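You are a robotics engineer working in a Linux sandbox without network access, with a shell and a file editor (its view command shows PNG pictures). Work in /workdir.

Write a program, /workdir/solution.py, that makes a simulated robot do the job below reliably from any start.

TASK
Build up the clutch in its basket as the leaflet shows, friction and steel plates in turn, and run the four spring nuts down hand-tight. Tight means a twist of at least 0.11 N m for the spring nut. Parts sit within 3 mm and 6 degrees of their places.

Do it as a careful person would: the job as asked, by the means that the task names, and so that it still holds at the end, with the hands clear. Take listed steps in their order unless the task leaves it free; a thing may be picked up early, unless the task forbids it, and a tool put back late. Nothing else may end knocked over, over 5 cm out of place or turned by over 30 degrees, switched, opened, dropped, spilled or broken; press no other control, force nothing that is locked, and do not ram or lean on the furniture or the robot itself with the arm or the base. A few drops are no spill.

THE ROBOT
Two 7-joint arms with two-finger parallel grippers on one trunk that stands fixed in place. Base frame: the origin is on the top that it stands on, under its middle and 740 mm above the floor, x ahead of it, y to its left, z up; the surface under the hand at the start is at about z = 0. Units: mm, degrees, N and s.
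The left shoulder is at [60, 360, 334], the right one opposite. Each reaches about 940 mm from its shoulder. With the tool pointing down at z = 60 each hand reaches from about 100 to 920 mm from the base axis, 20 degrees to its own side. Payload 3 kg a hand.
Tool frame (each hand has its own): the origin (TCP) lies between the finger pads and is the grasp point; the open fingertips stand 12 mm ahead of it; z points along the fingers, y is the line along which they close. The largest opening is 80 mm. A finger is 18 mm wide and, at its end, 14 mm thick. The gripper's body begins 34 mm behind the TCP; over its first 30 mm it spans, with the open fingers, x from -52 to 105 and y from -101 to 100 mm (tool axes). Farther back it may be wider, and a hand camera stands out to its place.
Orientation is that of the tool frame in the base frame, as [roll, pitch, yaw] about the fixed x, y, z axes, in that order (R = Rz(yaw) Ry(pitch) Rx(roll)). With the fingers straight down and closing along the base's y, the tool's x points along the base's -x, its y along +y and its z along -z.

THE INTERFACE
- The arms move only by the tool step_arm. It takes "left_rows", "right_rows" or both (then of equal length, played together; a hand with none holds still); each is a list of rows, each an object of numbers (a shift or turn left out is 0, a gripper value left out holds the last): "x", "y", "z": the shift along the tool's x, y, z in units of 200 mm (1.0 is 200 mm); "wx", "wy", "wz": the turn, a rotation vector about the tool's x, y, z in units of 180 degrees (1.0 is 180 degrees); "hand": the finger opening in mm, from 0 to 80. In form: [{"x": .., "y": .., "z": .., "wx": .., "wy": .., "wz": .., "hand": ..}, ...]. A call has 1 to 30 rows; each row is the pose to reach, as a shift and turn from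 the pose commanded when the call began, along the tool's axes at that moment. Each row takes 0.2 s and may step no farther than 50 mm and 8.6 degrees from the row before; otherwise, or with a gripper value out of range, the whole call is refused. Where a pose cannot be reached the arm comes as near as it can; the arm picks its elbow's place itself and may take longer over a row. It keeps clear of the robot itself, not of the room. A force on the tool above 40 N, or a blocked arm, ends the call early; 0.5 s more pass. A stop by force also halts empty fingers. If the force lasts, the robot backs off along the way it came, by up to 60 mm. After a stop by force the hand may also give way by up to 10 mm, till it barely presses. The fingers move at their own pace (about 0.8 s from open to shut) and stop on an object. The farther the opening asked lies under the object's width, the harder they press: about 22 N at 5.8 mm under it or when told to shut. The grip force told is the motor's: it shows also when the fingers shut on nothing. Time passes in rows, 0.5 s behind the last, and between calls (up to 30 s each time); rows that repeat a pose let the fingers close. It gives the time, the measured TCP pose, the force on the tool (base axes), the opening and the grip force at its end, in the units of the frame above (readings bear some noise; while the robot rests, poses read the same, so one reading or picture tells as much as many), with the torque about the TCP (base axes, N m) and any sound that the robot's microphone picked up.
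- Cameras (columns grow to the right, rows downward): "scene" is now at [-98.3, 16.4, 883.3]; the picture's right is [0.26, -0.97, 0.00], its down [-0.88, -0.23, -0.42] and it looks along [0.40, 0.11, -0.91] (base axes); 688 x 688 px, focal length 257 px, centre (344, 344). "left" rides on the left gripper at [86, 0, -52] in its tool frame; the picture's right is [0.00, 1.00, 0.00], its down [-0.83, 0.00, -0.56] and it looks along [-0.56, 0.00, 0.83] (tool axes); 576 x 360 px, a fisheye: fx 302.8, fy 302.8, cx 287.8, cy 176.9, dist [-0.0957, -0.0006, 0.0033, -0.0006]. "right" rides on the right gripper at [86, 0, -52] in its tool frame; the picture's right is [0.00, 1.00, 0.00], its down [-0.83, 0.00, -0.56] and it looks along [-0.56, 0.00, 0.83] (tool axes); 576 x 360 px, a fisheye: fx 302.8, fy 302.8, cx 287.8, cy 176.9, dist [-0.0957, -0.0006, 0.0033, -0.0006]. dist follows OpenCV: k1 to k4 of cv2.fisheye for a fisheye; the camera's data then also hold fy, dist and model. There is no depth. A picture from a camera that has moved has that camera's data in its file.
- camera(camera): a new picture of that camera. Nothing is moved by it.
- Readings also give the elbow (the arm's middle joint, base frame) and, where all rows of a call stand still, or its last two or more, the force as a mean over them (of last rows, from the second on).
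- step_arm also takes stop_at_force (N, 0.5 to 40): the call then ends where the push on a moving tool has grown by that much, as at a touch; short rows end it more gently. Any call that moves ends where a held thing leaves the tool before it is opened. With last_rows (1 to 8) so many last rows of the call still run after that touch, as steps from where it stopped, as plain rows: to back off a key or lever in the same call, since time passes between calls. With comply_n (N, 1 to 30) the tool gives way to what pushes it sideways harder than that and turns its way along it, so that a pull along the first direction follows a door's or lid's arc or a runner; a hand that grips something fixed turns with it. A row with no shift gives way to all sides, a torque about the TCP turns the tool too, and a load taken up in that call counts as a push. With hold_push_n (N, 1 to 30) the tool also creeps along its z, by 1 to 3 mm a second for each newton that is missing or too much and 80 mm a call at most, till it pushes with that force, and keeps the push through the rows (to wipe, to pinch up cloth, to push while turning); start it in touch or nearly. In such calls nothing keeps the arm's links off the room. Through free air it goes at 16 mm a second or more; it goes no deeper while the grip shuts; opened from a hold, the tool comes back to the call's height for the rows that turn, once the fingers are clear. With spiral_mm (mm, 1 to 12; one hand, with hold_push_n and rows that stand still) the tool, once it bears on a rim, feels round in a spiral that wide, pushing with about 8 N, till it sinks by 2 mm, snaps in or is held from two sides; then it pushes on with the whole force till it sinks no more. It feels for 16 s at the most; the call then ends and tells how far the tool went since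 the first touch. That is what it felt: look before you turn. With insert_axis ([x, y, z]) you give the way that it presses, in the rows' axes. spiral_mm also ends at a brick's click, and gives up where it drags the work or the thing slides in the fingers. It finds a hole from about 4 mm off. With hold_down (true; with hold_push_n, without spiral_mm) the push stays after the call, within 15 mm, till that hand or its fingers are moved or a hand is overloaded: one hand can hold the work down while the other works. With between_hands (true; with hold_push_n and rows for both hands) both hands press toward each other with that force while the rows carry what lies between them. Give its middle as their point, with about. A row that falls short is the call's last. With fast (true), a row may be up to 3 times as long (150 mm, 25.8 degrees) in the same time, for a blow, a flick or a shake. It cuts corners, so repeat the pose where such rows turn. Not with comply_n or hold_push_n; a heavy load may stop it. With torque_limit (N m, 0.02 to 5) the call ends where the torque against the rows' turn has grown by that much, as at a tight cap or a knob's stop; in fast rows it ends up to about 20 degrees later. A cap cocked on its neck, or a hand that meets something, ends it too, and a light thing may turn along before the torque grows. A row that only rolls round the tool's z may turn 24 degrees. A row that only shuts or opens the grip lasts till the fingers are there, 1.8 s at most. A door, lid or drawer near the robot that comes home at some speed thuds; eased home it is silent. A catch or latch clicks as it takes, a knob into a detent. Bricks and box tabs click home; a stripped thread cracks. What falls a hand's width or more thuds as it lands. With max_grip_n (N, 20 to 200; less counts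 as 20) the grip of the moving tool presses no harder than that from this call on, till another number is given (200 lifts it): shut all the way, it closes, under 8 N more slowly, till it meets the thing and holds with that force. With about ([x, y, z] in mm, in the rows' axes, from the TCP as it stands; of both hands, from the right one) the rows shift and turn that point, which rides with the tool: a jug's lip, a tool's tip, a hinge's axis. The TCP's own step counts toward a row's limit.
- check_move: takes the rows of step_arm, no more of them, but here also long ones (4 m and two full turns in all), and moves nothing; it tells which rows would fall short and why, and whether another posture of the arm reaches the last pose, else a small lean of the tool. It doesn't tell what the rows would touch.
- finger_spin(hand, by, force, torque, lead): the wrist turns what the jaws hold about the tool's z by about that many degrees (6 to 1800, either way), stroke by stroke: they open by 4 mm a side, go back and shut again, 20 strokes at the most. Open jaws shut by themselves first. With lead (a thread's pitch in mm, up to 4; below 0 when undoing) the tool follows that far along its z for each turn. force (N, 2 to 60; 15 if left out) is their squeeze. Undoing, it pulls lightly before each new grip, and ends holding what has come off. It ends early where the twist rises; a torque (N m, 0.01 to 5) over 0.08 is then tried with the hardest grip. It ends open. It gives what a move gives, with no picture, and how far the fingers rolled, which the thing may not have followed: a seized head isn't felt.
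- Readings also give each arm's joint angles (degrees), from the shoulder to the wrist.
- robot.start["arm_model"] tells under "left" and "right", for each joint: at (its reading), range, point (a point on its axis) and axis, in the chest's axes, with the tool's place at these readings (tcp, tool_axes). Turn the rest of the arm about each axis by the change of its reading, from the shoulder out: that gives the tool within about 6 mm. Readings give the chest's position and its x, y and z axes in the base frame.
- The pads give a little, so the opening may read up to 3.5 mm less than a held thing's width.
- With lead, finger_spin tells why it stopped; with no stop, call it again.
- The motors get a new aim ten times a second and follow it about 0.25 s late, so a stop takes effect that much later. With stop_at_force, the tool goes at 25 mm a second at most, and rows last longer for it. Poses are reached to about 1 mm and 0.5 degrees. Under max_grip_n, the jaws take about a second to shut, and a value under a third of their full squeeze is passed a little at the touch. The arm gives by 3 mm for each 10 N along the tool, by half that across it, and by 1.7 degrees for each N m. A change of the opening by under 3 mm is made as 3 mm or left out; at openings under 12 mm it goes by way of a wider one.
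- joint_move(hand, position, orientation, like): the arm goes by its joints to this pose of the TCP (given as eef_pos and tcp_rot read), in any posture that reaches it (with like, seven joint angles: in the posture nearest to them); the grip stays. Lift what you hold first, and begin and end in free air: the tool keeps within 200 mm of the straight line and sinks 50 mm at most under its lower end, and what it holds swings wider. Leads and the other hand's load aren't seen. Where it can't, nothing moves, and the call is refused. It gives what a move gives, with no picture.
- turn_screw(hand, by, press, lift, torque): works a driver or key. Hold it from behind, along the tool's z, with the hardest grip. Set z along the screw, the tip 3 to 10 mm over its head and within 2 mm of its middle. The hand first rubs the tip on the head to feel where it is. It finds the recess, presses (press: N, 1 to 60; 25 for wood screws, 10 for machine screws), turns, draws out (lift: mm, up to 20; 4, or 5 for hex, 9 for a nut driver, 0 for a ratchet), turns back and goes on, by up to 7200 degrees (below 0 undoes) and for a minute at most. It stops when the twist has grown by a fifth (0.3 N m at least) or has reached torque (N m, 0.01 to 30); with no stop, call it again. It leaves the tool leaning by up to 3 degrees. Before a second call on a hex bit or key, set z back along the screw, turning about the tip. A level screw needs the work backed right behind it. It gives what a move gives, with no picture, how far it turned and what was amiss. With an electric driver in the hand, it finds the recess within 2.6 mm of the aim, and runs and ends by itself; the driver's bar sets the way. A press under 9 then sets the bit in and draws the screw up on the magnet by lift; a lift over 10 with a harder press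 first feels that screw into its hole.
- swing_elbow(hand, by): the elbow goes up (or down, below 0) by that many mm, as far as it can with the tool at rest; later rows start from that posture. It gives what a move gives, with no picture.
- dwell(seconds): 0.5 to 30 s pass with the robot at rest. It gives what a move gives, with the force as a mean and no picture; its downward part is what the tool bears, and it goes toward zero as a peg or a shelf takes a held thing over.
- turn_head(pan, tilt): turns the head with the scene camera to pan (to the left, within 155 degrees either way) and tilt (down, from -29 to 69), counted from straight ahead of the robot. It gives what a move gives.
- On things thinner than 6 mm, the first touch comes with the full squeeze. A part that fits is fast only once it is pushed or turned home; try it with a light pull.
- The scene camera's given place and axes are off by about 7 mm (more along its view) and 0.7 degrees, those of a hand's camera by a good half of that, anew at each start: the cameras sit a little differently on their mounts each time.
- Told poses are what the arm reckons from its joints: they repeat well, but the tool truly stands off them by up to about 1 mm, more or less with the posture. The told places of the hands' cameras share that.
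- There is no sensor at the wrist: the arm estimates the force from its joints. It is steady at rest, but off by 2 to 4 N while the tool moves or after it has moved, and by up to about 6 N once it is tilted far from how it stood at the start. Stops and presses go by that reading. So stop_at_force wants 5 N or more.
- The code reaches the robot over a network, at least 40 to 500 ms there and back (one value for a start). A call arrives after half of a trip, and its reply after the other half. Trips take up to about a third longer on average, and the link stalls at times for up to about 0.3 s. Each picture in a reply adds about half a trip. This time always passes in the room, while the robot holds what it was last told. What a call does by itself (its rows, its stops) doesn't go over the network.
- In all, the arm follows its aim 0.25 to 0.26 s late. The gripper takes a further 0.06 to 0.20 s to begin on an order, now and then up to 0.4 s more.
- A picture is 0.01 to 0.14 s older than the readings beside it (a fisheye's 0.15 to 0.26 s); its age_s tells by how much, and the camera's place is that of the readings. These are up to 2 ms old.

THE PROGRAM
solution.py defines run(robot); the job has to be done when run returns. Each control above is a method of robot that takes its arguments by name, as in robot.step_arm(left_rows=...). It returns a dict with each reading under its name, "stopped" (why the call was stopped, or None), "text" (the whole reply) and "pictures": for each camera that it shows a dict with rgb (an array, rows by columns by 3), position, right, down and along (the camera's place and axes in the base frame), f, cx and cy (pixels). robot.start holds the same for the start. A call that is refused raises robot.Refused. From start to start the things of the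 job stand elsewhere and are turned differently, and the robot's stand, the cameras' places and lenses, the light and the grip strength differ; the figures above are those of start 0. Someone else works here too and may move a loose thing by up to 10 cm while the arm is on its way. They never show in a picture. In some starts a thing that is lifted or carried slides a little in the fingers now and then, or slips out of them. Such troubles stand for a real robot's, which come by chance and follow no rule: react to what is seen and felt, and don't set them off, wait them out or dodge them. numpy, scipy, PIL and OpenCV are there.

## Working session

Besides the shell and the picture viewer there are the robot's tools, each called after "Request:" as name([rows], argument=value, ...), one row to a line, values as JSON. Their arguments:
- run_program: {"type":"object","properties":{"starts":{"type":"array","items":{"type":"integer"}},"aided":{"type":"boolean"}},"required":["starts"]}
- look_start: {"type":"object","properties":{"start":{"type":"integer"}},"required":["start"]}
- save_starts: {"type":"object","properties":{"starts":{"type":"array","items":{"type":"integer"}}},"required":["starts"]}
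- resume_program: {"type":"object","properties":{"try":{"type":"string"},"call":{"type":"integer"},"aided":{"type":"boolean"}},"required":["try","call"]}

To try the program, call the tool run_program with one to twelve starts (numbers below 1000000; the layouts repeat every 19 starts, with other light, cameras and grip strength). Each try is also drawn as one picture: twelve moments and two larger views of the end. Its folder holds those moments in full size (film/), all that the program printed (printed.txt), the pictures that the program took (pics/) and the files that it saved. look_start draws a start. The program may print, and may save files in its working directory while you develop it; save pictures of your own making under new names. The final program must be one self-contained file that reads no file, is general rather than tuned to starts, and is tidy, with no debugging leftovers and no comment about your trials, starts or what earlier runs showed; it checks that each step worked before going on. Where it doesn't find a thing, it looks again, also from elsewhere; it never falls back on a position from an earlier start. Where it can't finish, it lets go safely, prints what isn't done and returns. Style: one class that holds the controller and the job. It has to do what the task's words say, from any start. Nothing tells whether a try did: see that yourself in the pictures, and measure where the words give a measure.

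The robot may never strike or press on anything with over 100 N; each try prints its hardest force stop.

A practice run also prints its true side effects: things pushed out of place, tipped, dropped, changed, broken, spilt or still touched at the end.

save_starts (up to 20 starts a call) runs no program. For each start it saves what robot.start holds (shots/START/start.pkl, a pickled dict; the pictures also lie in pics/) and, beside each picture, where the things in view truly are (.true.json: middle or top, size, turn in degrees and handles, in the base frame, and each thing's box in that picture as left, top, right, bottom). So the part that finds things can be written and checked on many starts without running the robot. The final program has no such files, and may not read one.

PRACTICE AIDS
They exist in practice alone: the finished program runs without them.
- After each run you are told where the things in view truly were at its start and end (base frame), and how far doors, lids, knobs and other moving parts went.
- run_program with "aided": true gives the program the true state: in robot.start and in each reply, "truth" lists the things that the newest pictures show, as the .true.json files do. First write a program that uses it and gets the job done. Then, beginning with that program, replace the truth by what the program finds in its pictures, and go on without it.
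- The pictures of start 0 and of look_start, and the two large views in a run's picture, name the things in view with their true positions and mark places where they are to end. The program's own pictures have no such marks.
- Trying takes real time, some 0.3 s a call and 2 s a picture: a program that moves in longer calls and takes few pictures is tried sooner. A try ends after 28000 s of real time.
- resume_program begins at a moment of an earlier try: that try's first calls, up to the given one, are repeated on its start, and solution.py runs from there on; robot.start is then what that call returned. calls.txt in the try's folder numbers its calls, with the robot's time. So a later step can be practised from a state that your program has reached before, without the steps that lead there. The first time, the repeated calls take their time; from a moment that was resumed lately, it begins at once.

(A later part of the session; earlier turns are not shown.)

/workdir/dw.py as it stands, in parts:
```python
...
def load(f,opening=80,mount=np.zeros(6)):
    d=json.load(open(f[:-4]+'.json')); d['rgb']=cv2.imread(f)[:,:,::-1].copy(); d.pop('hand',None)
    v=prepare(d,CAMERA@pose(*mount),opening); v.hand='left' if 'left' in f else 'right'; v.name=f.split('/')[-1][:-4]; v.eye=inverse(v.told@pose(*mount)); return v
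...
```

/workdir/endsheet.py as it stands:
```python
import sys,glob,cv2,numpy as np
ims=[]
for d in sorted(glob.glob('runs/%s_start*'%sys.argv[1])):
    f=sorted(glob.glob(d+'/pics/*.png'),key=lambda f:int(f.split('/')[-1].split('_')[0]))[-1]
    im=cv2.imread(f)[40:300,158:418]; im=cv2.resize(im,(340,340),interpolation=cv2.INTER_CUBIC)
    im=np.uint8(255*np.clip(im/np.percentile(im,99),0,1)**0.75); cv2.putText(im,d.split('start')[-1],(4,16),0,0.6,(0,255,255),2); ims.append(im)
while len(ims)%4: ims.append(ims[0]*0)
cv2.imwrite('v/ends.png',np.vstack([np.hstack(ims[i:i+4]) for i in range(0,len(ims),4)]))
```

Request:
run_program(starts=[132,133,134,135,136,137,138,139,140,141,142,143])

```text
start 132: the program ran to its end; ended at 1855 s after 656 calls; force stops 0; side effects: none; picture: runs/049_start132/film.png
truly, at the start (base frame, mm): thrust washer middle [290.0, 5.0, 18.0], turned -90.0 degrees; clutch hub middle [203.0, 310.0, 39.0], turned -114.0 degrees; friction plate middle [410.0, 450.0, 18.0], turned -90.0 degrees; steel plate middle [410.0, -30.0, 17.0], turned -90.0 degrees; friction plate middle [410.0, 290.0, 18.0], turned -90.0 degrees; steel plate middle [410.0, -190.0, 17.0], turned -90.0 degrees; friction plate middle [410.0, 130.0, 18.0], turned -90.0 degrees; pressure plate middle [217.0, 504.0, 17.0], turned 5.0 degrees; lifter plate middle [210.0, -5.0, 14.0], turned -90.0 degrees; clutch spring middle [237.0, -111.0, 21.0], turned 75.0 degrees; clutch spring middle [131.0, -109.0, 9.0], turned 89.0 degrees; clutch spring middle [55.0, -234.0, 12.0], turned -93.0 degrees; clutch spring middle [247.0, -317.0, 9.0], turned 2.0 degrees; release bearing middle [308.0, -49.0, 14.0], turned 125.0 degrees; push pin middle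 [285.0, -225.0, 18.0], turned -47.0 degrees; spring nut middle [124.0, -238.0, 8.0], turned -152.0 degrees
truly, at the end (base frame, mm): friction plate middle [232.0, 131.0, 61.0], turned -89.0 degrees; pressure plate middle [232.0, 130.0, 70.0], turned -89.0 degrees; lifter plate middle [231.0, 131.0, 95.0], turned 0.0 degrees; release bearing middle [231.0, 131.0, 100.0], turned 130.0 degrees; push pin middle [231.0, 131.0, 105.0], turned 12.0 degrees; spring nut middle [214.0, 149.0, 102.0], turned -159.0 degrees; spring nut middle [251.0, 112.0, 102.0], turned -85.0 degrees; spring nut middle [251.0, 149.0, 102.0], turned -91.0 degrees; spring nut middle [214.0, 112.0, 102.0], turned -148.0 degrees; folded work t-shirt middle [504.0, -639.0, 29.0], turned -89.0 degrees; folded work t-shirt middle [521.0, -634.0, 9.0], turned -91.0 degrees
The clutch is built up and its nuts are tight.

start 133: the program ran to its end; ended at 1704 s after 537 calls; force stops 0; side effects: none; picture: runs/049_start133/film.png
truly, at the start (base frame, mm): thrust washer middle [340.0, 5.0, 18.0], turned -90.0 degrees; clutch hub middle [282.0, 323.0, 39.0], turned 170.0 degrees; friction plate middle [460.0, 450.0, 18.0], turned -90.0 degrees; steel plate middle [460.0, -30.0, 17.0], turned -90.0 degrees; friction plate middle [460.0, 290.0, 18.0], turned -90.0 degrees; steel plate middle [460.0, -190.0, 17.0], turned -90.0 degrees; friction plate middle [460.0, 130.0, 18.0], turned -90.0 degrees; pressure plate middle [318.0, 498.0, 17.0], turned 87.0 degrees; lifter plate middle [260.0, -5.0, 14.0], turned -90.0 degrees; clutch spring middle [203.0, -92.0, 21.0], turned -116.0 degrees; clutch spring middle [102.0, -231.0, 12.0], turned -36.0 degrees;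 clutch spring middle [178.0, -234.0, 9.0], turned 90.0 degrees; clutch spring middle [105.0, -126.0, 12.0], turned -68.0 degrees; release bearing middle [321.0, -99.0, 14.0], turned -180.0 degrees; push pin middle [352.0, -55.0, 18.0], turned -16.0 degrees; clutch leaflet middle [660.0, 130.0, 133.0], turned -90.0 degrees
truly, at the end (base frame, mm): clutch hub middle [282.0, 130.0, 75.0], turned 179.0 degrees; friction plate middle [282.0, 130.0, 61.0], turned -91.0 degrees; friction plate middle [282.0, 130.0, 56.0], turned -91.0 degrees; friction plate middle [282.0, 130.0, 51.0], turned -91.0 degrees; pressure plate middle [282.0, 131.0, 70.0], turned -1.0 degrees; lifter plate middle [282.0, 132.0, 95.0], turned -1.0 degrees; clutch spring middle [264.0, 149.0, 78.0], turned 8.0 degrees; clutch spring middle [301.0, 149.0, 78.0], turned 20.0 degrees; release bearing middle [282.0, 131.0, 100.0], turned 167.0 degrees; spring nut middle [301.0, 148.0, 102.0], turned 34.0 degrees; spring nut middle [263.0, 112.0, 102.0], turned 173.0 degrees; spring nut middle [264.0, 149.0, 102.0], turned -116.0 degrees; spring nut middle [300.0, 112.0, 102.0], turned -26.0 degrees; folded work t-shirt middle [554.0, -639.0, 29.0], turned -89.0 degrees; folded work t-shirt middle [571.0, -634.0, 9.0], turned -91.0 degrees; orange work t-shirt middle [182.0, -643.0, 48.0], its own corners (two of the hem, then the upper outer ends) [[181.0, -515.0, 14.0], [207.0, -651.0, 6.0], [60.0, -540.0, 5.0], [247.0, -564.0, 5.0]], the middle of its top edge [153.0, -772.0, 9.0], 13% lying open
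The clutch is built up and its nuts are tight.

start 134: the program ran to its end; ended at 1747 s after 489 calls; force stops 0; side effects: none; picture: runs/049_start134/film.png
truly, at the start (base frame, mm): thrust washer middle [340.0, 5.0, 18.0], turned -90.0 degrees; clutch hub middle [243.0, 290.0, 39.0], turned 180.0 degrees; friction plate middle [460.0, 450.0, 18.0], turned -90.0 degrees; steel plate middle [460.0, -30.0, 17.0], turned -90.0 degrees; friction plate middle [460.0, 290.0, 18.0], turned -90.0 degrees; steel plate middle [460.0, -190.0, 17.0], turned -90.0 degrees; friction plate middle [460.0, 130.0, 18.0], turned -90.0 degrees; pressure plate middle [277.0, 512.0, 17.0], turned 95.0 degrees; lifter plate middle [260.0, -5.0, 14.0], turned -90.0 degrees; clutch spring middle [286.0, -305.0, 12.0], turned 36.0 degrees; clutch spring middle [207.0, -145.0, 21.0], turned 162.0 degrees; clutch spring middle [269.0, -207.0, 21.0], turned -47.0 degrees; clutch spring middle [316.0, -125.0, 21.0], turned -178.0 degrees; release bearing middle [355.0, -105.0, 14.0], turned -90.0 degrees; push pin middle [367.0, -164.0, 18.0], turned 18.0 degrees; spring nut middle [276.0, -163.0, 17.0], turned -53.0 degrees
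truly, at the end (base frame, mm): friction plate middle [282.0, 130.0, 61.0], turned -91.0 degrees; friction plate middle [282.0, 130.0, 56.0], turned -91.0 degrees; friction plate middle [282.0, 130.0, 51.0], turned -91.0 degrees; pressure plate middle [282.0, 131.0, 70.0], turned 89.0 degrees; lifter plate middle [281.0, 131.0, 95.0], turned -1.0 degrees; release bearing middle [281.0, 131.0, 100.0], turned -76.0 degrees; push pin middle [282.0, 131.0, 105.0], turned 47.0 degrees; spring nut middle [263.0, 112.0, 102.0], turned -52.0 degrees; spring nut middle [300.0, 111.0, 102.0], turned -13.0 degrees; folded work t-shirt middle [554.0, -639.0, 29.0], turned -89.0 degrees; folded work t-shirt middle [571.0, -634.0, 9.0], turned -91.0 degrees; orange work t-shirt middle [182.0, -643.0, 48.0], its own corners (two of the hem, then the upper outer ends) [[181.0, -515.0, 14.0], [207.0, -651.0, 6.0], [60.0, -540.0, 5.0], [247.0, -564.0, 5.0]], the middle of its top edge [153.0, -772.0, 9.0], 13% lying open
The clutch is built up and its nuts are tight.

start 135: the program ran to its end; ended at 1626 s after 500 calls; force stops 0; side effects: none; picture: runs/049_start135/film.png
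truly, at the start (base frame, mm): thrust washer middle [340.0, 5.0, 18.0], turned -90.0 degrees; clutch hub middle [309.0, 289.0, 39.0], turned -153.0 degrees; friction plate middle [460.0, 450.0, 18.0], turned -90.0 degrees; steel plate middle [460.0, -30.0, 17.0], turned -90.0 degrees; friction plate middle [460.0, 290.0, 18.0], turned -90.0 degrees; steel plate middle [460.0, -190.0, 17.0], turned -90.0 degrees; friction plate middle [460.0, 130.0, 18.0], turned -90.0 degrees; pressure plate middle [258.0, 446.0, 17.0], turned 85.0 degrees; lifter plate middle [260.0, -5.0, 14.0], turned -90.0 degrees; clutch spring middle [129.0, -99.0, 12.0], turned 153.0 degrees; clutch spring middle [159.0, -177.0, 12.0], turned -117.0 degrees; clutch spring middle [280.0, -260.0, 21.0], turned -47.0 degrees; clutch spring middle [219.0, -99.0, 21.0], turned 120.0 degrees; release bearing middle [355.0, -91.0, 14.0], turned 105.0 degrees; push pin middle [313.0, -64.0, 18.0], turned 63.0 degrees; spring nut middle [46.0, -132.0, 8.0], turned 87.0 degrees
truly, at the end (base frame, mm): friction plate middle [282.0, 131.0, 61.0], turned -90.0 degrees; friction plate middle [282.0, 131.0, 56.0], turned -90.0 degrees; friction plate middle [282.0, 131.0, 51.0], turned -90.0 degrees; pressure plate middle [283.0, 131.0, 70.0], turned 91.0 degrees; lifter plate middle [282.0, 132.0, 95.0], turned 0.0 degrees; release bearing middle [283.0, 132.0, 100.0], turned 122.0 degrees; push pin middle [283.0, 132.0, 105.0], turned 62.0 degrees; spring nut middle [264.0, 112.0, 102.0], turned 138.0 degrees; spring nut middle [301.0, 112.0, 102.0], turned -137.0 degrees; spring nut middle [301.0, 149.0, 102.0], turned -160.0 degrees; spring nut middle [264.0, 149.0, 102.0], turned 8.0 degrees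; folded work t-shirt middle [554.0, -639.0, 29.0], turned -89.0 degrees; folded work t-shirt middle [571.0, -634.0, 9.0], turned -91.0 degrees; orange work t-shirt middle [182.0, -643.0, 48.0], its own corners (two of the hem, then the upper outer ends) [[182.0, -515.0, 14.0], [207.0, -651.0, 6.0], [60.0, -540.0, 5.0], [247.0, -564.0, 5.0]], the middle of its top edge [153.0, -772.0, 9.0], 13% lying open
The clutch is built up and its nuts are tight.

start 136: the program ran to its end; ended at 2610 s after 814 calls; force stops 16, the hardest at 77 N; side effects: none; picture: runs/049_start136/film.png
truly, at the start (base frame, mm): thrust washer middle [340.0, 5.0, 18.0], turned -90.0 degrees; clutch hub middle [232.0, 284.0, 39.0], turned 159.0 degrees; friction plate middle [460.0, 450.0, 18.0], turned -90.0 degrees; steel plate middle [460.0, -30.0, 17.0], turned -90.0 degrees; friction plate middle [460.0, 290.0, 18.0], turned -90.0 degrees; steel plate middle [460.0, -190.0, 17.0], turned -90.0 degrees; friction plate middle [460.0, 130.0, 18.0], turned -90.0 degrees; pressure plate middle [238.0, 463.0, 17.0], turned -137.0 degrees; lifter plate middle [260.0, -5.0, 14.0], turned -90.0 degrees; clutch spring middle [226.0, -288.0, 21.0], turned 122.0 degrees; clutch spring middle [173.0, -103.0, 12.0], turned 105.0 degrees; clutch spring middle [90.0, -135.0, 12.0], turned 24.0 degrees; clutch spring middle [215.0, -216.0, 21.0], turned 6.0 degrees; release bearing middle [372.0, -130.0, 14.0], turned 72.0 degrees; push pin middle [327.0, -102.0, 18.0], turned -36.0 degrees; spring nut middle [261.0, -107.0, 17.0], turned 116.0 degrees
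truly, at the end (base frame, mm): clutch hub middle [282.0, 130.0, 75.0], turned 179.0 degrees; friction plate middle [282.0, 130.0, 61.0], turned -90.0 degrees; friction plate middle [282.0, 130.0, 56.0], turned -90.0 degrees; friction plate middle [282.0, 130.0, 51.0], turned -90.0 degrees; pressure plate middle [282.0, 130.0, 70.0], turned 179.0 degrees; lifter plate middle [281.0, 130.0, 95.0], turned -1.0 degrees; clutch spring middle [264.0, 149.0, 78.0], turned 134.0 degrees; clutch spring middle [300.0, 111.0, 78.0], turned 99.0 degrees; clutch spring middle [301.0, 147.0, 78.0], turned 64.0 degrees; release bearing middle [281.0, 130.0, 100.0], turned 93.0 degrees; push pin middle [280.0, 130.0, 105.0], turned -19.0 degrees; spring nut middle [301.0, 148.0, 102.0], turned 96.0 degrees; spring nut middle [264.0, 149.0, 102.0], turned 121.0 degrees; spring nut middle [263.0, 112.0, 102.0], turned 138.0 degrees; folded work t-shirt middle [554.0, -639.0, 29.0], turned -89.0 degrees; folded work t-shirt middle [571.0, -634.0, 9.0], turned -91.0 degrees
Setback: the nut could not be fitted.
Setback: the nut could not be fitted.
The clutch is built up and its nuts are tight.

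start 137: the program ran to its end; ended at 1655 s after 536 calls; force stops 0; side effects: none; picture: runs/049_start137/film.png
truly, at the start (base frame, mm): thrust washer middle [340.0, 5.0, 18.0], turned -90.0 degrees; clutch hub middle [272.0, 333.0, 39.0], turned 88.0 degrees; friction plate middle [460.0, 450.0, 18.0], turned -90.0 degrees; steel plate middle [460.0, -30.0, 17.0], turned -90.0 degrees; friction plate middle [460.0, 290.0, 18.0], turned -90.0 degrees; steel plate middle [460.0, -190.0, 17.0], turned -90.0 degrees; friction plate middle [460.0, 130.0, 18.0], turned -90.0 degrees; pressure plate middle [323.0, 498.0, 17.0], turned 92.0 degrees; lifter plate middle [260.0, -5.0, 14.0], turned -90.0 degrees; clutch spring middle [279.0, -191.0, 21.0], turned 172.0 degrees; clutch spring middle [201.0, -92.0, 21.0], turned 58.0 degrees; clutch spring middle [181.0, -243.0, 9.0], turned -90.0 degrees; clutch spring middle [318.0, -308.0, 12.0], turned -13.0 degrees; release bearing middle [355.0, -105.0, 14.0], turned -90.0 degrees; push pin middle [466.0, -110.0, 18.0], turned -131.0 degrees; spring nut middle [79.0, -241.0, 8.0], turned -16.0 degrees
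truly, at the end (base frame, mm): friction plate middle [282.0, 131.0, 61.0], turned -90.0 degrees; friction plate middle [282.0, 131.0, 56.0], turned -90.0 degrees; friction plate middle [282.0, 131.0, 51.0], turned -91.0 degrees; pressure plate middle [282.0, 130.0, 70.0], turned -1.0 degrees; lifter plate middle [282.0, 131.0, 95.0], turned -1.0 degrees; release bearing middle [283.0, 131.0, 100.0], turned -74.0 degrees; push pin middle [283.0, 131.0, 105.0], turned -101.0 degrees; spring nut middle [301.0, 112.0, 102.0], turned -24.0 degrees; spring nut middle [264.0, 149.0, 102.0], turned -171.0 degrees; spring nut middle [264.0, 112.0, 102.0], turned 145.0 degrees; spring nut middle [301.0, 149.0, 102.0], turned 147.0 degrees; folded work t-shirt middle [554.0, -639.0, 29.0], turned -89.0 degrees; folded work t-shirt middle [571.0, -634.0, 9.0], turned -91.0 degrees; orange work t-shirt middle [182.0, -643.0, 48.0], its own corners (two of the hem, then the upper outer ends) [[181.0, -515.0, 14.0], [207.0, -651.0, 6.0], [60.0, -540.0, 5.0], [247.0, -564.0, 5.0]], the middle of its top edge [153.0, -772.0, 9.0], 13% lying open
The clutch is built up and its nuts are tight.

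start 138: the program ran to its end; ended at 1822 s after 569 calls; force stops 0; side effects: none; picture: runs/049_start138/film.png
truly, at the start (base frame, mm): thrust washer middle [340.0, 5.0, 18.0], turned -90.0 degrees; clutch hub middle [308.0, 290.0, 39.0], turned -109.0 degrees; friction plate middle [460.0, 450.0, 18.0], turned -90.0 degrees; steel plate middle [460.0, -30.0, 17.0], turned -90.0 degrees; friction plate middle [460.0, 290.0, 18.0], turned -90.0 degrees; steel plate middle [460.0, -190.0, 17.0], turned -90.0 degrees; friction plate middle [460.0, 130.0, 18.0], turned -90.0 degrees; pressure plate middle [248.0, 525.0, 17.0], turned 47.0 degrees; lifter plate middle [260.0, -5.0, 14.0], turned -90.0 degrees; clutch spring middle [312.0, -281.0, 21.0], turned 104.0 degrees; clutch spring middle [257.0, -123.0, 21.0], turned -48.0 degrees; clutch spring middle [259.0, -254.0, 21.0], turned -161.0 degrees; clutch spring middle [152.0, -254.0, 12.0], turned -134.0 degrees; release bearing middle [350.0, -46.0, 14.0], turned -6.0 degrees; push pin middle [338.0, -235.0, 18.0], turned 29.0 degrees; spring nut middle [117.0, -148.0, 8.0], turned -32.0 degrees
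truly, at the end (base frame, mm): friction plate middle [282.0, 131.0, 61.0], turned -89.0 degrees; friction plate middle [282.0, 130.0, 56.0], turned -89.0 degrees; friction plate middle [282.0, 130.0, 51.0], turned -90.0 degrees; pressure plate middle [282.0, 130.0, 70.0], turned 0.0 degrees; lifter plate middle [282.0, 131.0, 95.0], turned -1.0 degrees; clutch spring middle [300.0, 149.0, 78.0], turned 163.0 degrees; clutch spring middle [264.0, 149.0, 78.0], turned -3.0 degrees; release bearing middle [282.0, 132.0, 100.0], turned 9.0 degrees; push pin middle [282.0, 132.0, 105.0], turned 43.0 degrees; spring nut middle [264.0, 112.0, 102.0], turned -64.0 degrees; spring nut middle [300.0, 112.0, 102.0], turned -126.0 degrees; spring nut middle [264.0, 149.0, 102.0], turned 178.0 degrees; spring nut middle [301.0, 149.0, 102.0], turned 171.0 degrees; folded work t-shirt middle [554.0, -639.0, 29.0], turned -89.0 degrees; folded work t-shirt middle [571.0, -634.0, 9.0], turned -91.0 degrees; orange work t-shirt middle [182.0, -643.0, 48.0], its own corners (two of the hem, then the upper outer ends) [[181.0, -515.0, 14.0], [207.0, -651.0, 6.0], [60.0, -540.0, 5.0], [247.0, -564.0, 5.0]], the middle of its top edge [153.0, -772.0, 9.0], 13% lying open
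The clutch is built up and its nuts are tight.

start 139: the program ran to its end; ended at 1885 s after 577 calls; force stops 0; side effects: none; picture: runs/049_start139/film.png
truly, at the start (base frame, mm): thrust washer middle [340.0, 5.0, 18.0], turned -90.0 degrees; clutch hub middle [233.0, 312.0, 39.0], turned 89.0 degrees; friction plate middle [460.0, 450.0, 18.0], turned -90.0 degrees; steel plate middle [460.0, -30.0, 17.0], turned -90.0 degrees; friction plate middle [460.0, 290.0, 18.0], turned -90.0 degrees; steel plate middle [460.0, -190.0, 17.0], turned -90.0 degrees; friction plate middle [460.0, 130.0, 18.0], turned -90.0 degrees; pressure plate middle [262.0, 510.0, 17.0], turned -35.0 degrees; lifter plate middle [260.0, -5.0, 14.0], turned -90.0 degrees; clutch spring middle [259.0, -241.0, 21.0], turned 167.0 degrees; clutch spring middle [296.0, -289.0, 21.0], turned 102.0 degrees; clutch spring middle [131.0, -189.0, 12.0], turned -143.0 degrees; clutch spring middle [201.0, -203.0, 21.0], turned 161.0 degrees; release bearing middle [359.0, -68.0, 14.0], turned -27.0 degrees; push pin middle [338.0, -169.0, 18.0], turned -1.0 degrees; spring nut middle [161.0, -112.0, 8.0], turned -161.0 degrees
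truly, at the end (base frame, mm): friction plate middle [282.0, 131.0, 61.0], turned -90.0 degrees; friction plate middle [282.0, 130.0, 56.0], turned -90.0 degrees; friction plate middle [282.0, 130.0, 51.0], turned -90.0 degrees; pressure plate middle [282.0, 130.0, 70.0], turned -91.0 degrees; lifter plate middle [282.0, 132.0, 95.0], turned -1.0 degrees; clutch spring middle [301.0, 148.0, 78.0], turned 160.0 degrees; clutch spring middle [264.0, 149.0, 78.0], turned -110.0 degrees; release bearing middle [283.0, 132.0, 100.0], turned -12.0 degrees; push pin middle [283.0, 132.0, 105.0], turned -1.0 degrees; spring nut middle [301.0, 148.0, 102.0], turned 166.0 degrees; spring nut middle [264.0, 112.0, 102.0], turned 58.0 degrees; spring nut middle [301.0, 112.0, 102.0], turned -160.0 degrees; spring nut middle [265.0, 149.0, 102.0], turned 92.0 degrees; folded work t-shirt middle [554.0, -639.0, 29.0], turned -89.0 degrees; folded work t-shirt middle [571.0, -634.0, 9.0], turned -91.0 degrees; orange work t-shirt middle [182.0, -643.0, 48.0], its own corners (two of the hem, then the upper outer ends) [[182.0, -515.0, 14.0], [207.0, -651.0, 6.0], [60.0, -540.0, 5.0], [247.0, -564.0, 5.0]], the middle of its top edge [153.0, -772.0, 9.0], 13% lying open
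The clutch is built up and its nuts are tight.

start 140: the program ran to its end; ended at 1941 s after 568 calls; force stops 0; side effects: none; picture: runs/049_start140/film.png
truly, at the start (base frame, mm): thrust washer middle [290.0, 5.0, 18.0], turned -90.0 degrees; clutch hub middle [232.0, 295.0, 39.0], turned -90.0 degrees; friction plate middle [410.0, 450.0, 18.0], turned -90.0 degrees; steel plate middle [410.0, -30.0, 17.0], turned -90.0 degrees; friction plate middle [410.0, 290.0, 18.0], turned -90.0 degrees; steel plate middle [410.0, -190.0, 17.0], turned -90.0 degrees; friction plate middle [410.0, 130.0, 18.0], turned -90.0 degrees; pressure plate middle [265.0, 451.0, 17.0], turned 0.0 degrees; lifter plate middle [210.0, -5.0, 14.0], turned -90.0 degrees; clutch spring middle [107.0, -97.0, 12.0], turned 65.0 degrees; clutch spring middle [199.0, -136.0, 21.0], turned -17.0 degrees; clutch spring middle [241.0, -167.0, 21.0], turned -136.0 degrees; clutch spring middle [140.0, -196.0, 12.0], turned -175.0 degrees; release bearing middle [293.0, -122.0, 14.0], turned -36.0 degrees; spring nut middle [129.0, -243.0, 8.0], turned 90.0 degrees; spring nut middle [187.0, -102.0, 17.0], turned 7.0 degrees
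truly, at the end (base frame, mm): friction plate middle [232.0, 130.0, 61.0], turned -90.0 degrees; pressure plate middle [232.0, 131.0, 70.0], turned -91.0 degrees; lifter plate middle [231.0, 130.0, 95.0], turned -1.0 degrees; release bearing middle [231.0, 130.0, 100.0], turned -20.0 degrees; push pin middle [232.0, 130.0, 105.0], turned -165.0 degrees; spring nut middle [213.0, 112.0, 102.0], turned 94.0 degrees; spring nut middle [250.0, 111.0, 102.0], turned 53.0 degrees; spring nut middle [251.0, 148.0, 102.0], turned -3.0 degrees; spring nut middle [214.0, 149.0, 102.0], turned 44.0 degrees; folded work t-shirt middle [504.0, -639.0, 29.0], turned -89.0 degrees; folded work t-shirt middle [521.0, -634.0, 9.0], turned -91.0 degrees
The clutch is built up and its nuts are tight.

start 141: the program ran to its end; ended at 1824 s after 540 calls; force stops 0; side effects: none; picture: runs/049_start141/film.png
truly, at the start (base frame, mm): thrust washer middle [340.0, 5.0, 18.0], turned -90.0 degrees; clutch hub middle [241.0, 279.0, 39.0], turned -83.0 degrees; friction plate middle [460.0, 450.0, 18.0], turned -90.0 degrees; steel plate middle [460.0, -30.0, 17.0], turned -90.0 degrees; friction plate middle [460.0, 290.0, 18.0], turned -90.0 degrees; steel plate middle [460.0, -190.0, 17.0], turned -90.0 degrees; friction plate middle [460.0, 130.0, 18.0], turned -90.0 degrees; pressure plate middle [307.0, 470.0, 17.0], turned -55.0 degrees; lifter plate middle [260.0, -5.0, 14.0], turned -90.0 degrees; clutch spring middle [317.0, -186.0, 21.0], turned -94.0 degrees; clutch spring middle [306.0, -117.0, 21.0], turned 99.0 degrees; clutch spring middle [129.0, -261.0, 12.0], turned -86.0 degrees; clutch spring middle [250.0, -103.0, 21.0], turned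 29.0 degrees; release bearing middle [355.0, -105.0, 14.0], turned -90.0 degrees; push pin middle [472.0, -109.0, 18.0], turned 14.0 degrees; spring nut middle [204.0, -219.0, 17.0], turned -63.0 degrees
truly, at the end (base frame, mm): clutch hub middle [282.0, 131.0, 75.0], turned -92.0 degrees; friction plate middle [282.0, 131.0, 61.0], turned -91.0 degrees; steel plate middle [282.0, 130.0, 54.0], turned -91.0 degrees; friction plate middle [282.0, 130.0, 56.0], turned -91.0 degrees; steel plate middle [282.0, 131.0, 58.0], turned -91.0 degrees; friction plate middle [282.0, 131.0, 51.0], turned -91.0 degrees; pressure plate middle [282.0, 131.0, 70.0], turned -91.0 degrees; lifter plate middle [282.0, 132.0, 95.0], turned -3.0 degrees; release bearing middle [282.0, 131.0, 100.0], turned -76.0 degrees; push pin middle [282.0, 131.0, 105.0], turned 45.0 degrees; spring nut middle [300.0, 112.0, 102.0], turned 74.0 degrees; folded work t-shirt middle [554.0, -639.0, 29.0], turned -89.0 degrees; folded work t-shirt middle [571.0, -634.0, 9.0], turned -91.0 degrees; orange work t-shirt middle [182.0, -643.0, 48.0], its own corners (two of the hem, then the upper outer ends) [[182.0, -515.0, 14.0], [207.0, -651.0, 6.0], [60.0, -540.0, 5.0], [247.0, -564.0, 5.0]], the middle of its top edge [153.0, -772.0, 9.0], 13% lying open
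The clutch is built up and its nuts are tight.

start 142: the program ran to its end; ended at 1755 s after 517 calls; force stops 0; side effects: none; picture: runs/049_start142/film.png
truly, at the start (base frame, mm): thrust washer middle [340.0, 5.0, 18.0], turned -90.0 degrees; clutch hub middle [265.0, 290.0, 39.0], turned 58.0 degrees; friction plate middle [460.0, 450.0, 18.0], turned -90.0 degrees; steel plate middle [460.0, -30.0, 17.0], turned -90.0 degrees; friction plate middle [460.0, 290.0, 18.0], turned -90.0 degrees; steel plate middle [460.0, -190.0, 17.0], turned -90.0 degrees; friction plate middle [460.0, 130.0, 18.0], turned -90.0 degrees; pressure plate middle [278.0, 540.0, 17.0], turned -7.0 degrees; lifter plate middle [260.0, -5.0, 14.0], turned -90.0 degrees; clutch spring middle [229.0, -231.0, 21.0], turned -85.0 degrees; clutch spring middle [177.0, -83.0, 9.0], turned -91.0 degrees; clutch spring middle [258.0, -280.0, 21.0], turned 10.0 degrees; clutch spring middle [218.0, -161.0, 21.0], turned -91.0 degrees; release bearing middle [326.0, -88.0, 14.0], turned -117.0 degrees; push pin middle [328.0, -155.0, 18.0], turned -35.0 degrees; spring nut middle [280.0, -190.0, 17.0], turned 78.0 degrees
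truly, at the end (base frame, mm): friction plate middle [282.0, 130.0, 61.0], turned -89.0 degrees; friction plate middle [282.0, 130.0, 56.0], turned -89.0 degrees; friction plate middle [282.0, 130.0, 51.0], turned -89.0 degrees; pressure plate middle [282.0, 131.0, 70.0], turned -89.0 degrees; lifter plate middle [282.0, 132.0, 95.0], turned 0.0 degrees; clutch spring middle [300.0, 149.0, 78.0], turned 70.0 degrees; clutch spring middle [263.0, 149.0, 78.0], turned -59.0 degrees; release bearing middle [281.0, 132.0, 100.0], turned -64.0 degrees; push pin middle [281.0, 131.0, 105.0], turned -32.0 degrees; spring nut middle [300.0, 149.0, 102.0], turned 76.0 degrees; spring nut middle [264.0, 149.0, 102.0], turned 46.0 degrees; spring nut middle [300.0, 112.0, 102.0], turned -70.0 degrees; spring nut middle [263.0, 112.0, 102.0], turned -19.0 degrees; folded work t-shirt middle [554.0, -639.0, 29.0], turned -89.0 degrees; folded work t-shirt middle [571.0, -634.0, 9.0], turned -91.0 degrees; orange work t-shirt middle [182.0, -643.0, 48.0], its own corners (two of the hem, then the upper outer ends) [[182.0, -515.0, 14.0], [207.0, -651.0, 6.0], [60.0, -540.0, 5.0], [247.0, -564.0, 5.0]], the middle of its top edge [153.0, -772.0, 9.0], 13% lying open
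The clutch is built up and its nuts are tight.

start 143: the program ran to its end; ended at 1789 s after 562 calls; force stops 0; side effects: none; picture: runs/049_start143/film.png
truly, at the start (base frame, mm): thrust washer middle [340.0, 5.0, 18.0], turned -90.0 degrees; clutch hub middle [238.0, 286.0, 39.0], turned 103.0 degrees; friction plate middle [460.0, 450.0, 18.0], turned -90.0 degrees; steel plate middle [460.0, -30.0, 17.0], turned -90.0 degrees; friction plate middle [460.0, 290.0, 18.0], turned -90.0 degrees; steel plate middle [460.0, -190.0, 17.0], turned -90.0 degrees; friction plate middle [460.0, 130.0, 18.0], turned -90.0 degrees; pressure plate middle [266.0, 536.0, 17.0], turned -80.0 degrees; lifter plate middle [260.0, -5.0, 14.0], turned -90.0 degrees; clutch spring middle [240.0, -164.0, 21.0], turned -16.0 degrees; clutch spring middle [293.0, -98.0, 21.0], turned -45.0 degrees; clutch spring middle [166.0, -237.0, 12.0], turned 21.0 degrees; clutch spring middle [134.0, -195.0, 12.0], turned -172.0 degrees; release bearing middle [370.0, -165.0, 14.0], turned 73.0 degrees; push pin middle [319.0, -46.0, 18.0], turned 31.0 degrees; clutch leaflet middle [668.0, 156.0, 133.0], turned -90.0 degrees
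truly, at the end (base frame, mm): friction plate middle [282.0, 130.0, 61.0], turned -90.0 degrees; friction plate middle [282.0, 130.0, 56.0], turned -90.0 degrees; friction plate middle [282.0, 130.0, 51.0], turned -90.0 degrees; pressure plate middle [282.0, 130.0, 70.0], turned -90.0 degrees; lifter plate middle [282.0, 131.0, 95.0], turned -1.0 degrees; release bearing middle [281.0, 131.0, 100.0], turned 125.0 degrees; push pin middle [281.0, 131.0, 105.0], turned 32.0 degrees; spring nut middle [300.0, 112.0, 102.0], turned -171.0 degrees; folded work t-shirt middle [554.0, -639.0, 29.0], turned -89.0 degrees; folded work t-shirt middle [571.0, -634.0, 9.0], turned -91.0 degrees; orange work t-shirt middle [182.0, -643.0, 48.0], its own corners (two of the hem, then the upper outer ends) [[181.0, -515.0, 14.0], [207.0, -651.0, 6.0], [60.0, -540.0, 5.0], [247.0, -564.0, 5.0]], the middle of its top edge [153.0, -772.0, 9.0], 13% lying open
The clutch is built up and its nuts are tight.
```

```bash
cd /workdir; cp solution.py sol_049.py; python3 endsheet.py 049; head -3 runs/049_start136/calls.txt | cut -c1-300; grep -n -i "force\|left the tool" runs/049_start136/calls.txt | grep -v "stop_at_force\|finger_spin" | cut -c1-260 | head -40
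```

```text
1 4.0 s step_arm
2 5.4 s joint_move
3 8.2 s step_arm
```

View /workdir/v/ends.png

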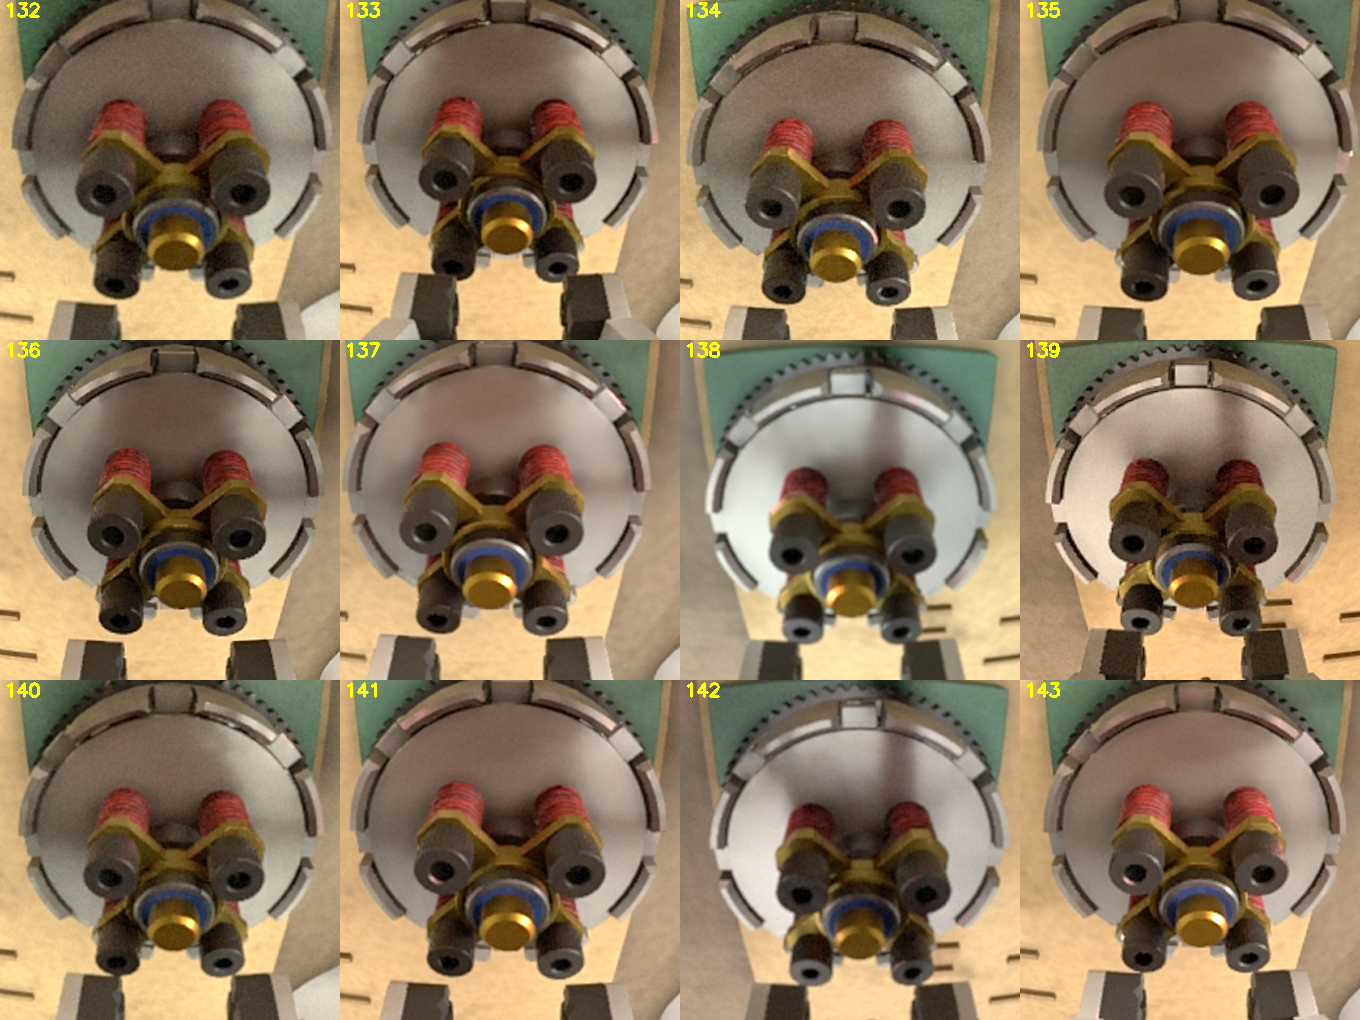

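View /workdir/runs/049_start136/film.png

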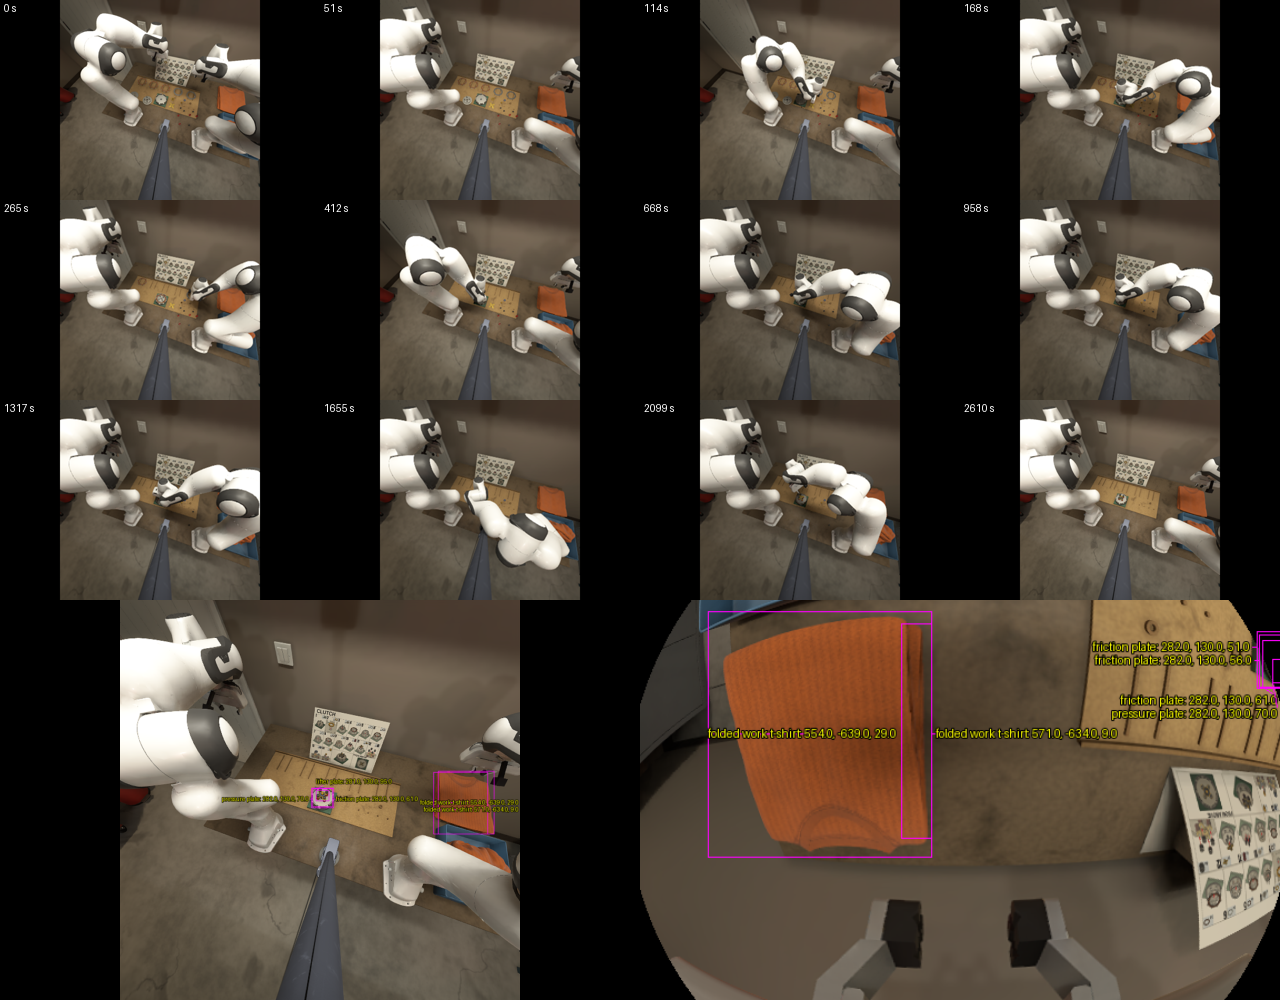

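```bash
cd /workdir; ls runs/049_start136 runs/049_start136/film; awk '$2>1480 && $2<2330 {printf "%s:%.0f:%s ", $1,$2,substr($4,1,2)} END{print ""}' runs/049_start136/calls.txt; sed -n 560,566p runs/049_start136/calls.txt; python3 - <<'E'
import glob,json,numpy as np
T={int(l.split()[0]):float(l.split()[1]) for l in open('runs/049_start136/calls.txt')}
for f in sorted(glob.glob('runs/049_start136/pics/*.json')):
    n=int(f.split('/')[-1].split('_')[0]); d=json.load(open(f))
    if n>440: print(f.split('/')[-1][:-5],np.round(d['position']),np.round(d['along'],2),end=' | ')
E
```

```text
runs/049_start136:
calls.txt
film
film.png
pics
printed.txt
solution.py

runs/049_start136/film:
00_0s.png
01_51s.png
02_114s.png
03_168s.png
04_265s.png
05_412s.png
06_668s.png
07_958s.png
08_1317s.png
09_1655s.png
10_2099s.png
11_2610s.png
393:1528:fi 394:1529:st 395:1594:fi 396:1595:st 397:1655:fi 398:1656:st 399:1676:fi 400:1677:st 401:1678:st 402:1680:st 403:1696:fi 404:1698:st 405:1699:st 406:1700:st 407:1715:fi 408:1716:st 409:1717:st 410:1717:st 411:1733:fi 412:1734:st 413:1735:st 414:1736:st 415:1752:fi 416:1753:st 417:1754:st 418:1755:st 419:1769:fi 420:1770:st 421:1772:st 422:1772:st 423:1773:st 424:1774:st 425:1775:st 426:1775:ca 427:1776:st 428:1776:ca 429:1777:st 430:1778:ca 431:1779:st 432:1779:ca 433:1780:st 434:1780:ca 435:1781:st 436:1781:ca 437:1782:st 438:1782:ca 439:1791:st 440:1792:st 441:1792:ch 442:1792:ch 443:1793:st 444:1795:st 445:1795:st 446:1796:ch 447:1796:ch 448:1796:ch 449:1796:ch 450:1796:ch 451:1797:st 452:1798:st 453:1799:st 454:1799:ch 455:1800:ch 456:1800:ch 457:1800:ch 458:1800:ch 459:1800:ch 460:1801:st 461:1802:st 462:1803:st 463:1803:ch 464:1804:ch 465:1804:ch 466:1804:ch 467:1804:ch 468:1804:ch 469:1804:ch 470:1804:ch 471:1804:ch 472:1805:st 473:1807:st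 474:1808:st 475:1808:ch 476:1808:ch 477:1808:ch 478:1808:ch 479:1808:ch 480:1808:ch 481:1809:ch 482:1809:ch 483:1813:st 484:1816:st 485:1817:st 486:1820:jo 487:1820:ch 488:1820:ch 489:1820:ch 490:1820:ch 491:1820:ch 492:1820:ch 493:1821:ch 494:1821:ch 495:1822:st 496:1823:st 497:1824:st 498:1824:ch 499:1824:ch 500:1824:ch 501:1824:ch 502:1825:ch 503:1825:ch 504:1825:ch 505:1825:ch 506:1830:st 507:1836:st 508:1837:jo 509:1837:ch 510:1837:ch 511:1837:ch 512:1837:ch 513:1837:ch 514:1837:ch 515:1838:ch 516:1838:ch 517:1838:ch 518:1838:ch 519:1843:st 520:1848:st 521:1849:jo 522:1850:ch 523:1850:ch 524:1850:ch 525:1850:ch 526:1850:ch 527:1850:ch 528:1850:ch 529:1850:ch 530:1850:ch 531:1851:ch 532:1856:st 533:1861:st 534:1862:jo 535:1862:ch 536:1862:ch 537:1862:ch 538:1862:ch 539:1863:ch 540:1863:ch 541:1863:ch 542:1863:ch 543:1863:ch 544:1863:ch 545:1864:st 546:1866:st 547:1866:st 548:1866:ch 549:1867:ch 550:1867:ch 551:1867:ch 552:1867:ch 553:1867:ch 554:1867:ch 555:1868:ch 556:1868:st 557:1870:st 558:1871:st 559:1871:ch 560:1871:ch 561:1871:ch 562:1871:ch 563:1871:ch 564:1872:ch 565:1872:ch 566:1872:ch 567:1872:st 568:1874:st 569:1875:st 570:1875:ch 571:1875:ch 572:1875:ch 573:1875:ch 574:1876:ch 575:1876:ch 576:1876:ch 577:1876:ch 578:1880:st 579:1886:st 580:1887:jo 581:1887:ch 582:1887:ch 583:1887:ch 584:1888:ch 585:1888:ch 586:1888:ch 587:1888:ch 588:1888:ch 589:1888:ch 590:1889:st 591:1890:st 592:1890:ca 593:1891:st 594:1891:ca 595:1892:st 596:1892:ca 597:1893:st 598:1893:ca 599:1894:st 600:1895:st 601:1898:st 602:1898:ca 603:1901:st 604:1901:ca 605:1902:st 606:1902:ca 607:1909:st 608:1910:jo 609:1910:st 610:1910:ca 611:1912:st 612:1912:st 613:1914:st 614:1914:ca 615:1929:fi 616:1930:st 617:1931:st 618:1932:st 619:1986:fi 620:1987:st 621:1988:st 622:1989:st 623:2013:fi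 624:2014:st 625:2028:fi 626:2029:st 627:2049:fi 628:2050:st 629:2053:st 630:2054:st 631:2058:st 632:2060:st 633:2061:st 634:2067:st 635:2067:ca 636:2071:st 637:2071:ca 638:2075:st 639:2075:ca 640:2081:st 641:2081:ca 642:2085:st 643:2086:ca 644:2099:st 645:2099:ca 646:2102:st 647:2102:ca 648:2103:ch 649:2105:st 650:2108:st 651:2108:ch 652:2110:st 653:2111:st 654:2111:ch 655:2112:st 656:2114:st 657:2114:ch 658:2119:st 659:2121:jo 660:2121:ch 661:2124:st 662:2125:ch 663:2126:st 664:2126:ch 665:2127:st 666:2127:ch 667:2128:st 668:2129:ch 669:2130:st 670:2130:ch 671:2131:st 672:2132:ch 673:2135:st 674:2136:jo 675:2136:ch 676:2140:st 677:2140:ch 678:2141:st 679:2142:ch 680:2143:st 681:2143:ch 682:2144:st 683:2145:ch 684:2146:st 685:2146:ch 686:2147:st 687:2147:ch 688:2148:st 689:2152:st 690:2152:ca 691:2156:st 692:2156:ca 693:2159:st 694:2159:ca 695:2162:st 696:2162:ca 697:2166:st 698:2168:jo 699:2171:st 700:2171:ca 701:2174:st 702:2174:ca 703:2176:st 704:2176:ca 705:2181:st 706:2182:jo 707:2188:st 708:2188:ca 709:2191:st 710:2191:ca 711:2194:st 712:2195:ca 713:2196:ch 714:2202:st 715:2202:jo 716:2203:ch 717:2203:ch 718:2203:ch 719:2203:ch 720:2203:ch 721:2204:ch 722:2204:ch 723:2204:ch 724:2210:st 725:2212:st 726:2212:ca 727:2213:ch 728:2219:st 729:2220:st 730:2221:jo 731:2221:ch 732:2221:ch 733:2227:st 734:2227:ca 735:2229:ch 736:2232:st 737:2232:ca 738:2234:st 739:2237:st 740:2238:st 741:2238:ca 742:2239:st 743:2242:st 744:2245:st 745:2247:st 746:2249:st 747:2249:ca 748:2250:ch 749:2253:st 750:2253:ca 751:2255:st 752:2258:st 753:2259:st 754:2259:ca 755:2260:st 756:2264:st 757:2265:st 758:2265:ca 759:2267:st 760:2314:fi 761:2315:st 
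560 1870.9 s check_move
561 1871.1 s check_move
562 1871.2 s check_move
563 1871.3 s check_move
564 1871.5 s check_move
565 1871.6 s check_move
566 1871.7 s check_move
442_right [327.  89. 180.] [-0.4   0.4  -0.83] | 485_right [262. 236. 167.] [ 0.02 -0.57 -0.82] | 487_right [262. 236. 167.] [ 0.02 -0.57 -0.82] | 489_right [262. 236. 167.] [ 0.02 -0.57 -0.82] | 491_right [262. 236. 167.] [ 0.02 -0.57 -0.82] | 493_right [262. 236. 167.] [ 0.02 -0.57 -0.82] | 495_right [262. 236. 167.] [ 0.02 -0.57 -0.82] | 497_right [262. 236. 167.] [ 0.02 -0.57 -0.82] | 652_right [261. 234. 164.] [ 0.02 -0.57 -0.82] | 654_right [261. 234. 164.] [ 0.02 -0.57 -0.82] | 656_right [261. 234. 164.] [ 0.02 -0.57 -0.82] | 658_right [261. 234. 164.] [ 0.02 -0.57 -0.82] | 662_left [332. 516. 289.] [-0.24 -0.13 -0.96] | 664_left [338. 271. 288.] [-0.23  0.06 -0.97] | 666_left [338. 271. 288.] [-0.23  0.06 -0.97] | 670_right [263. 232. 165.] [ 0.02 -0.57 -0.82] | 674_right [263. 232. 165.] [ 0.02 -0.57 -0.82] | 696_right [325.  88. 194.] [-0.4   0.4  -0.82] | 698_right [255.  74. 263.] [ 0.1   0.22 -0.97] | 700_right [199. 152. 237.] [ 0.54 -0.14 -0.83] | 702_right [345.  71. 236.] [-0.4   0.39 -0.83] | 704_right [342. 193. 237.] [-0.39 -0.4  -0.83] | 707_right [303.  97. 281.] [ 0.  0. -1.] | 709_right [397.  41. 266.] [ 0.26  0.32 -0.91] | 752_right [ 318. -224.  198.] [ 0.06 -0.05 -1.  ] | 754_right [147. -69. 217.] [ 0.05 -0.09 -0.99] | 756_right [302. 100. 263.] [ 0.04  0.   -1.  ] | 758_right [ 408. -114.  264.] [ 0.02  0.   -1.  ] | 762_left [332. 517. 290.] [-0.24 -0.13 -0.96] | 764_left [337. 271. 289.] [-0.23  0.07 -0.97] | 766_left [424. 284. 268.] [ 0.07 -0.02 -1.  ] | 770_right [359.  51. 196.] [-0.4   0.39 -0.83] | 772_right [385.  96. 202.] [-0.55  0.1  -0.83] | 774_right [316.  27. 202.]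 [-0.1   0.55 -0.83] | 789_right [ 27. 106. 162.] [-0.17 -0.14 -0.98] | 797_right [127. -70. 166.] [-0.2  -0.11 -0.97] | 800_right [ 115. -214.  173.] [-0.08 -0.29 -0.95] | 804_right [ 108. -238.  122.] [-0.08 -0.3  -0.95] | 810_right [377. -54. 181.] [ 0.   -0.3  -0.95] | 813_right [ 354. -152.  130.] [ 0.16  0.54 -0.83] | 817_right [ 355. -153.   80.] [ 0.15  0.54 -0.83] | 821_right [363.  51. 181.] [-0.4   0.4  -0.83] | 843_right [362.  51. 196.] [-0.4   0.4  -0.83] | 846_right [ 351. -212.  125.] [ 0.14  0.55 -0.83] | 850_right [ 353. -213.   75.] [ 0.13  0.55 -0.83] | 854_right [283.  45. 176.] [ 0.    0.56 -0.83] | 859_right [283.  44. 192.] [-0.01  0.56 -0.83] | 862_right [ 305. -184.  132.] [ 0.15  0.54 -0.83] | 866_right [ 305. -184.   82.] [ 0.15  0.54 -0.83] | 870_right [282.  46. 183.] [ 0.    0.56 -0.83] | 877_right [282.  46. 200.] [ 0.    0.56 -0.83] | 
```

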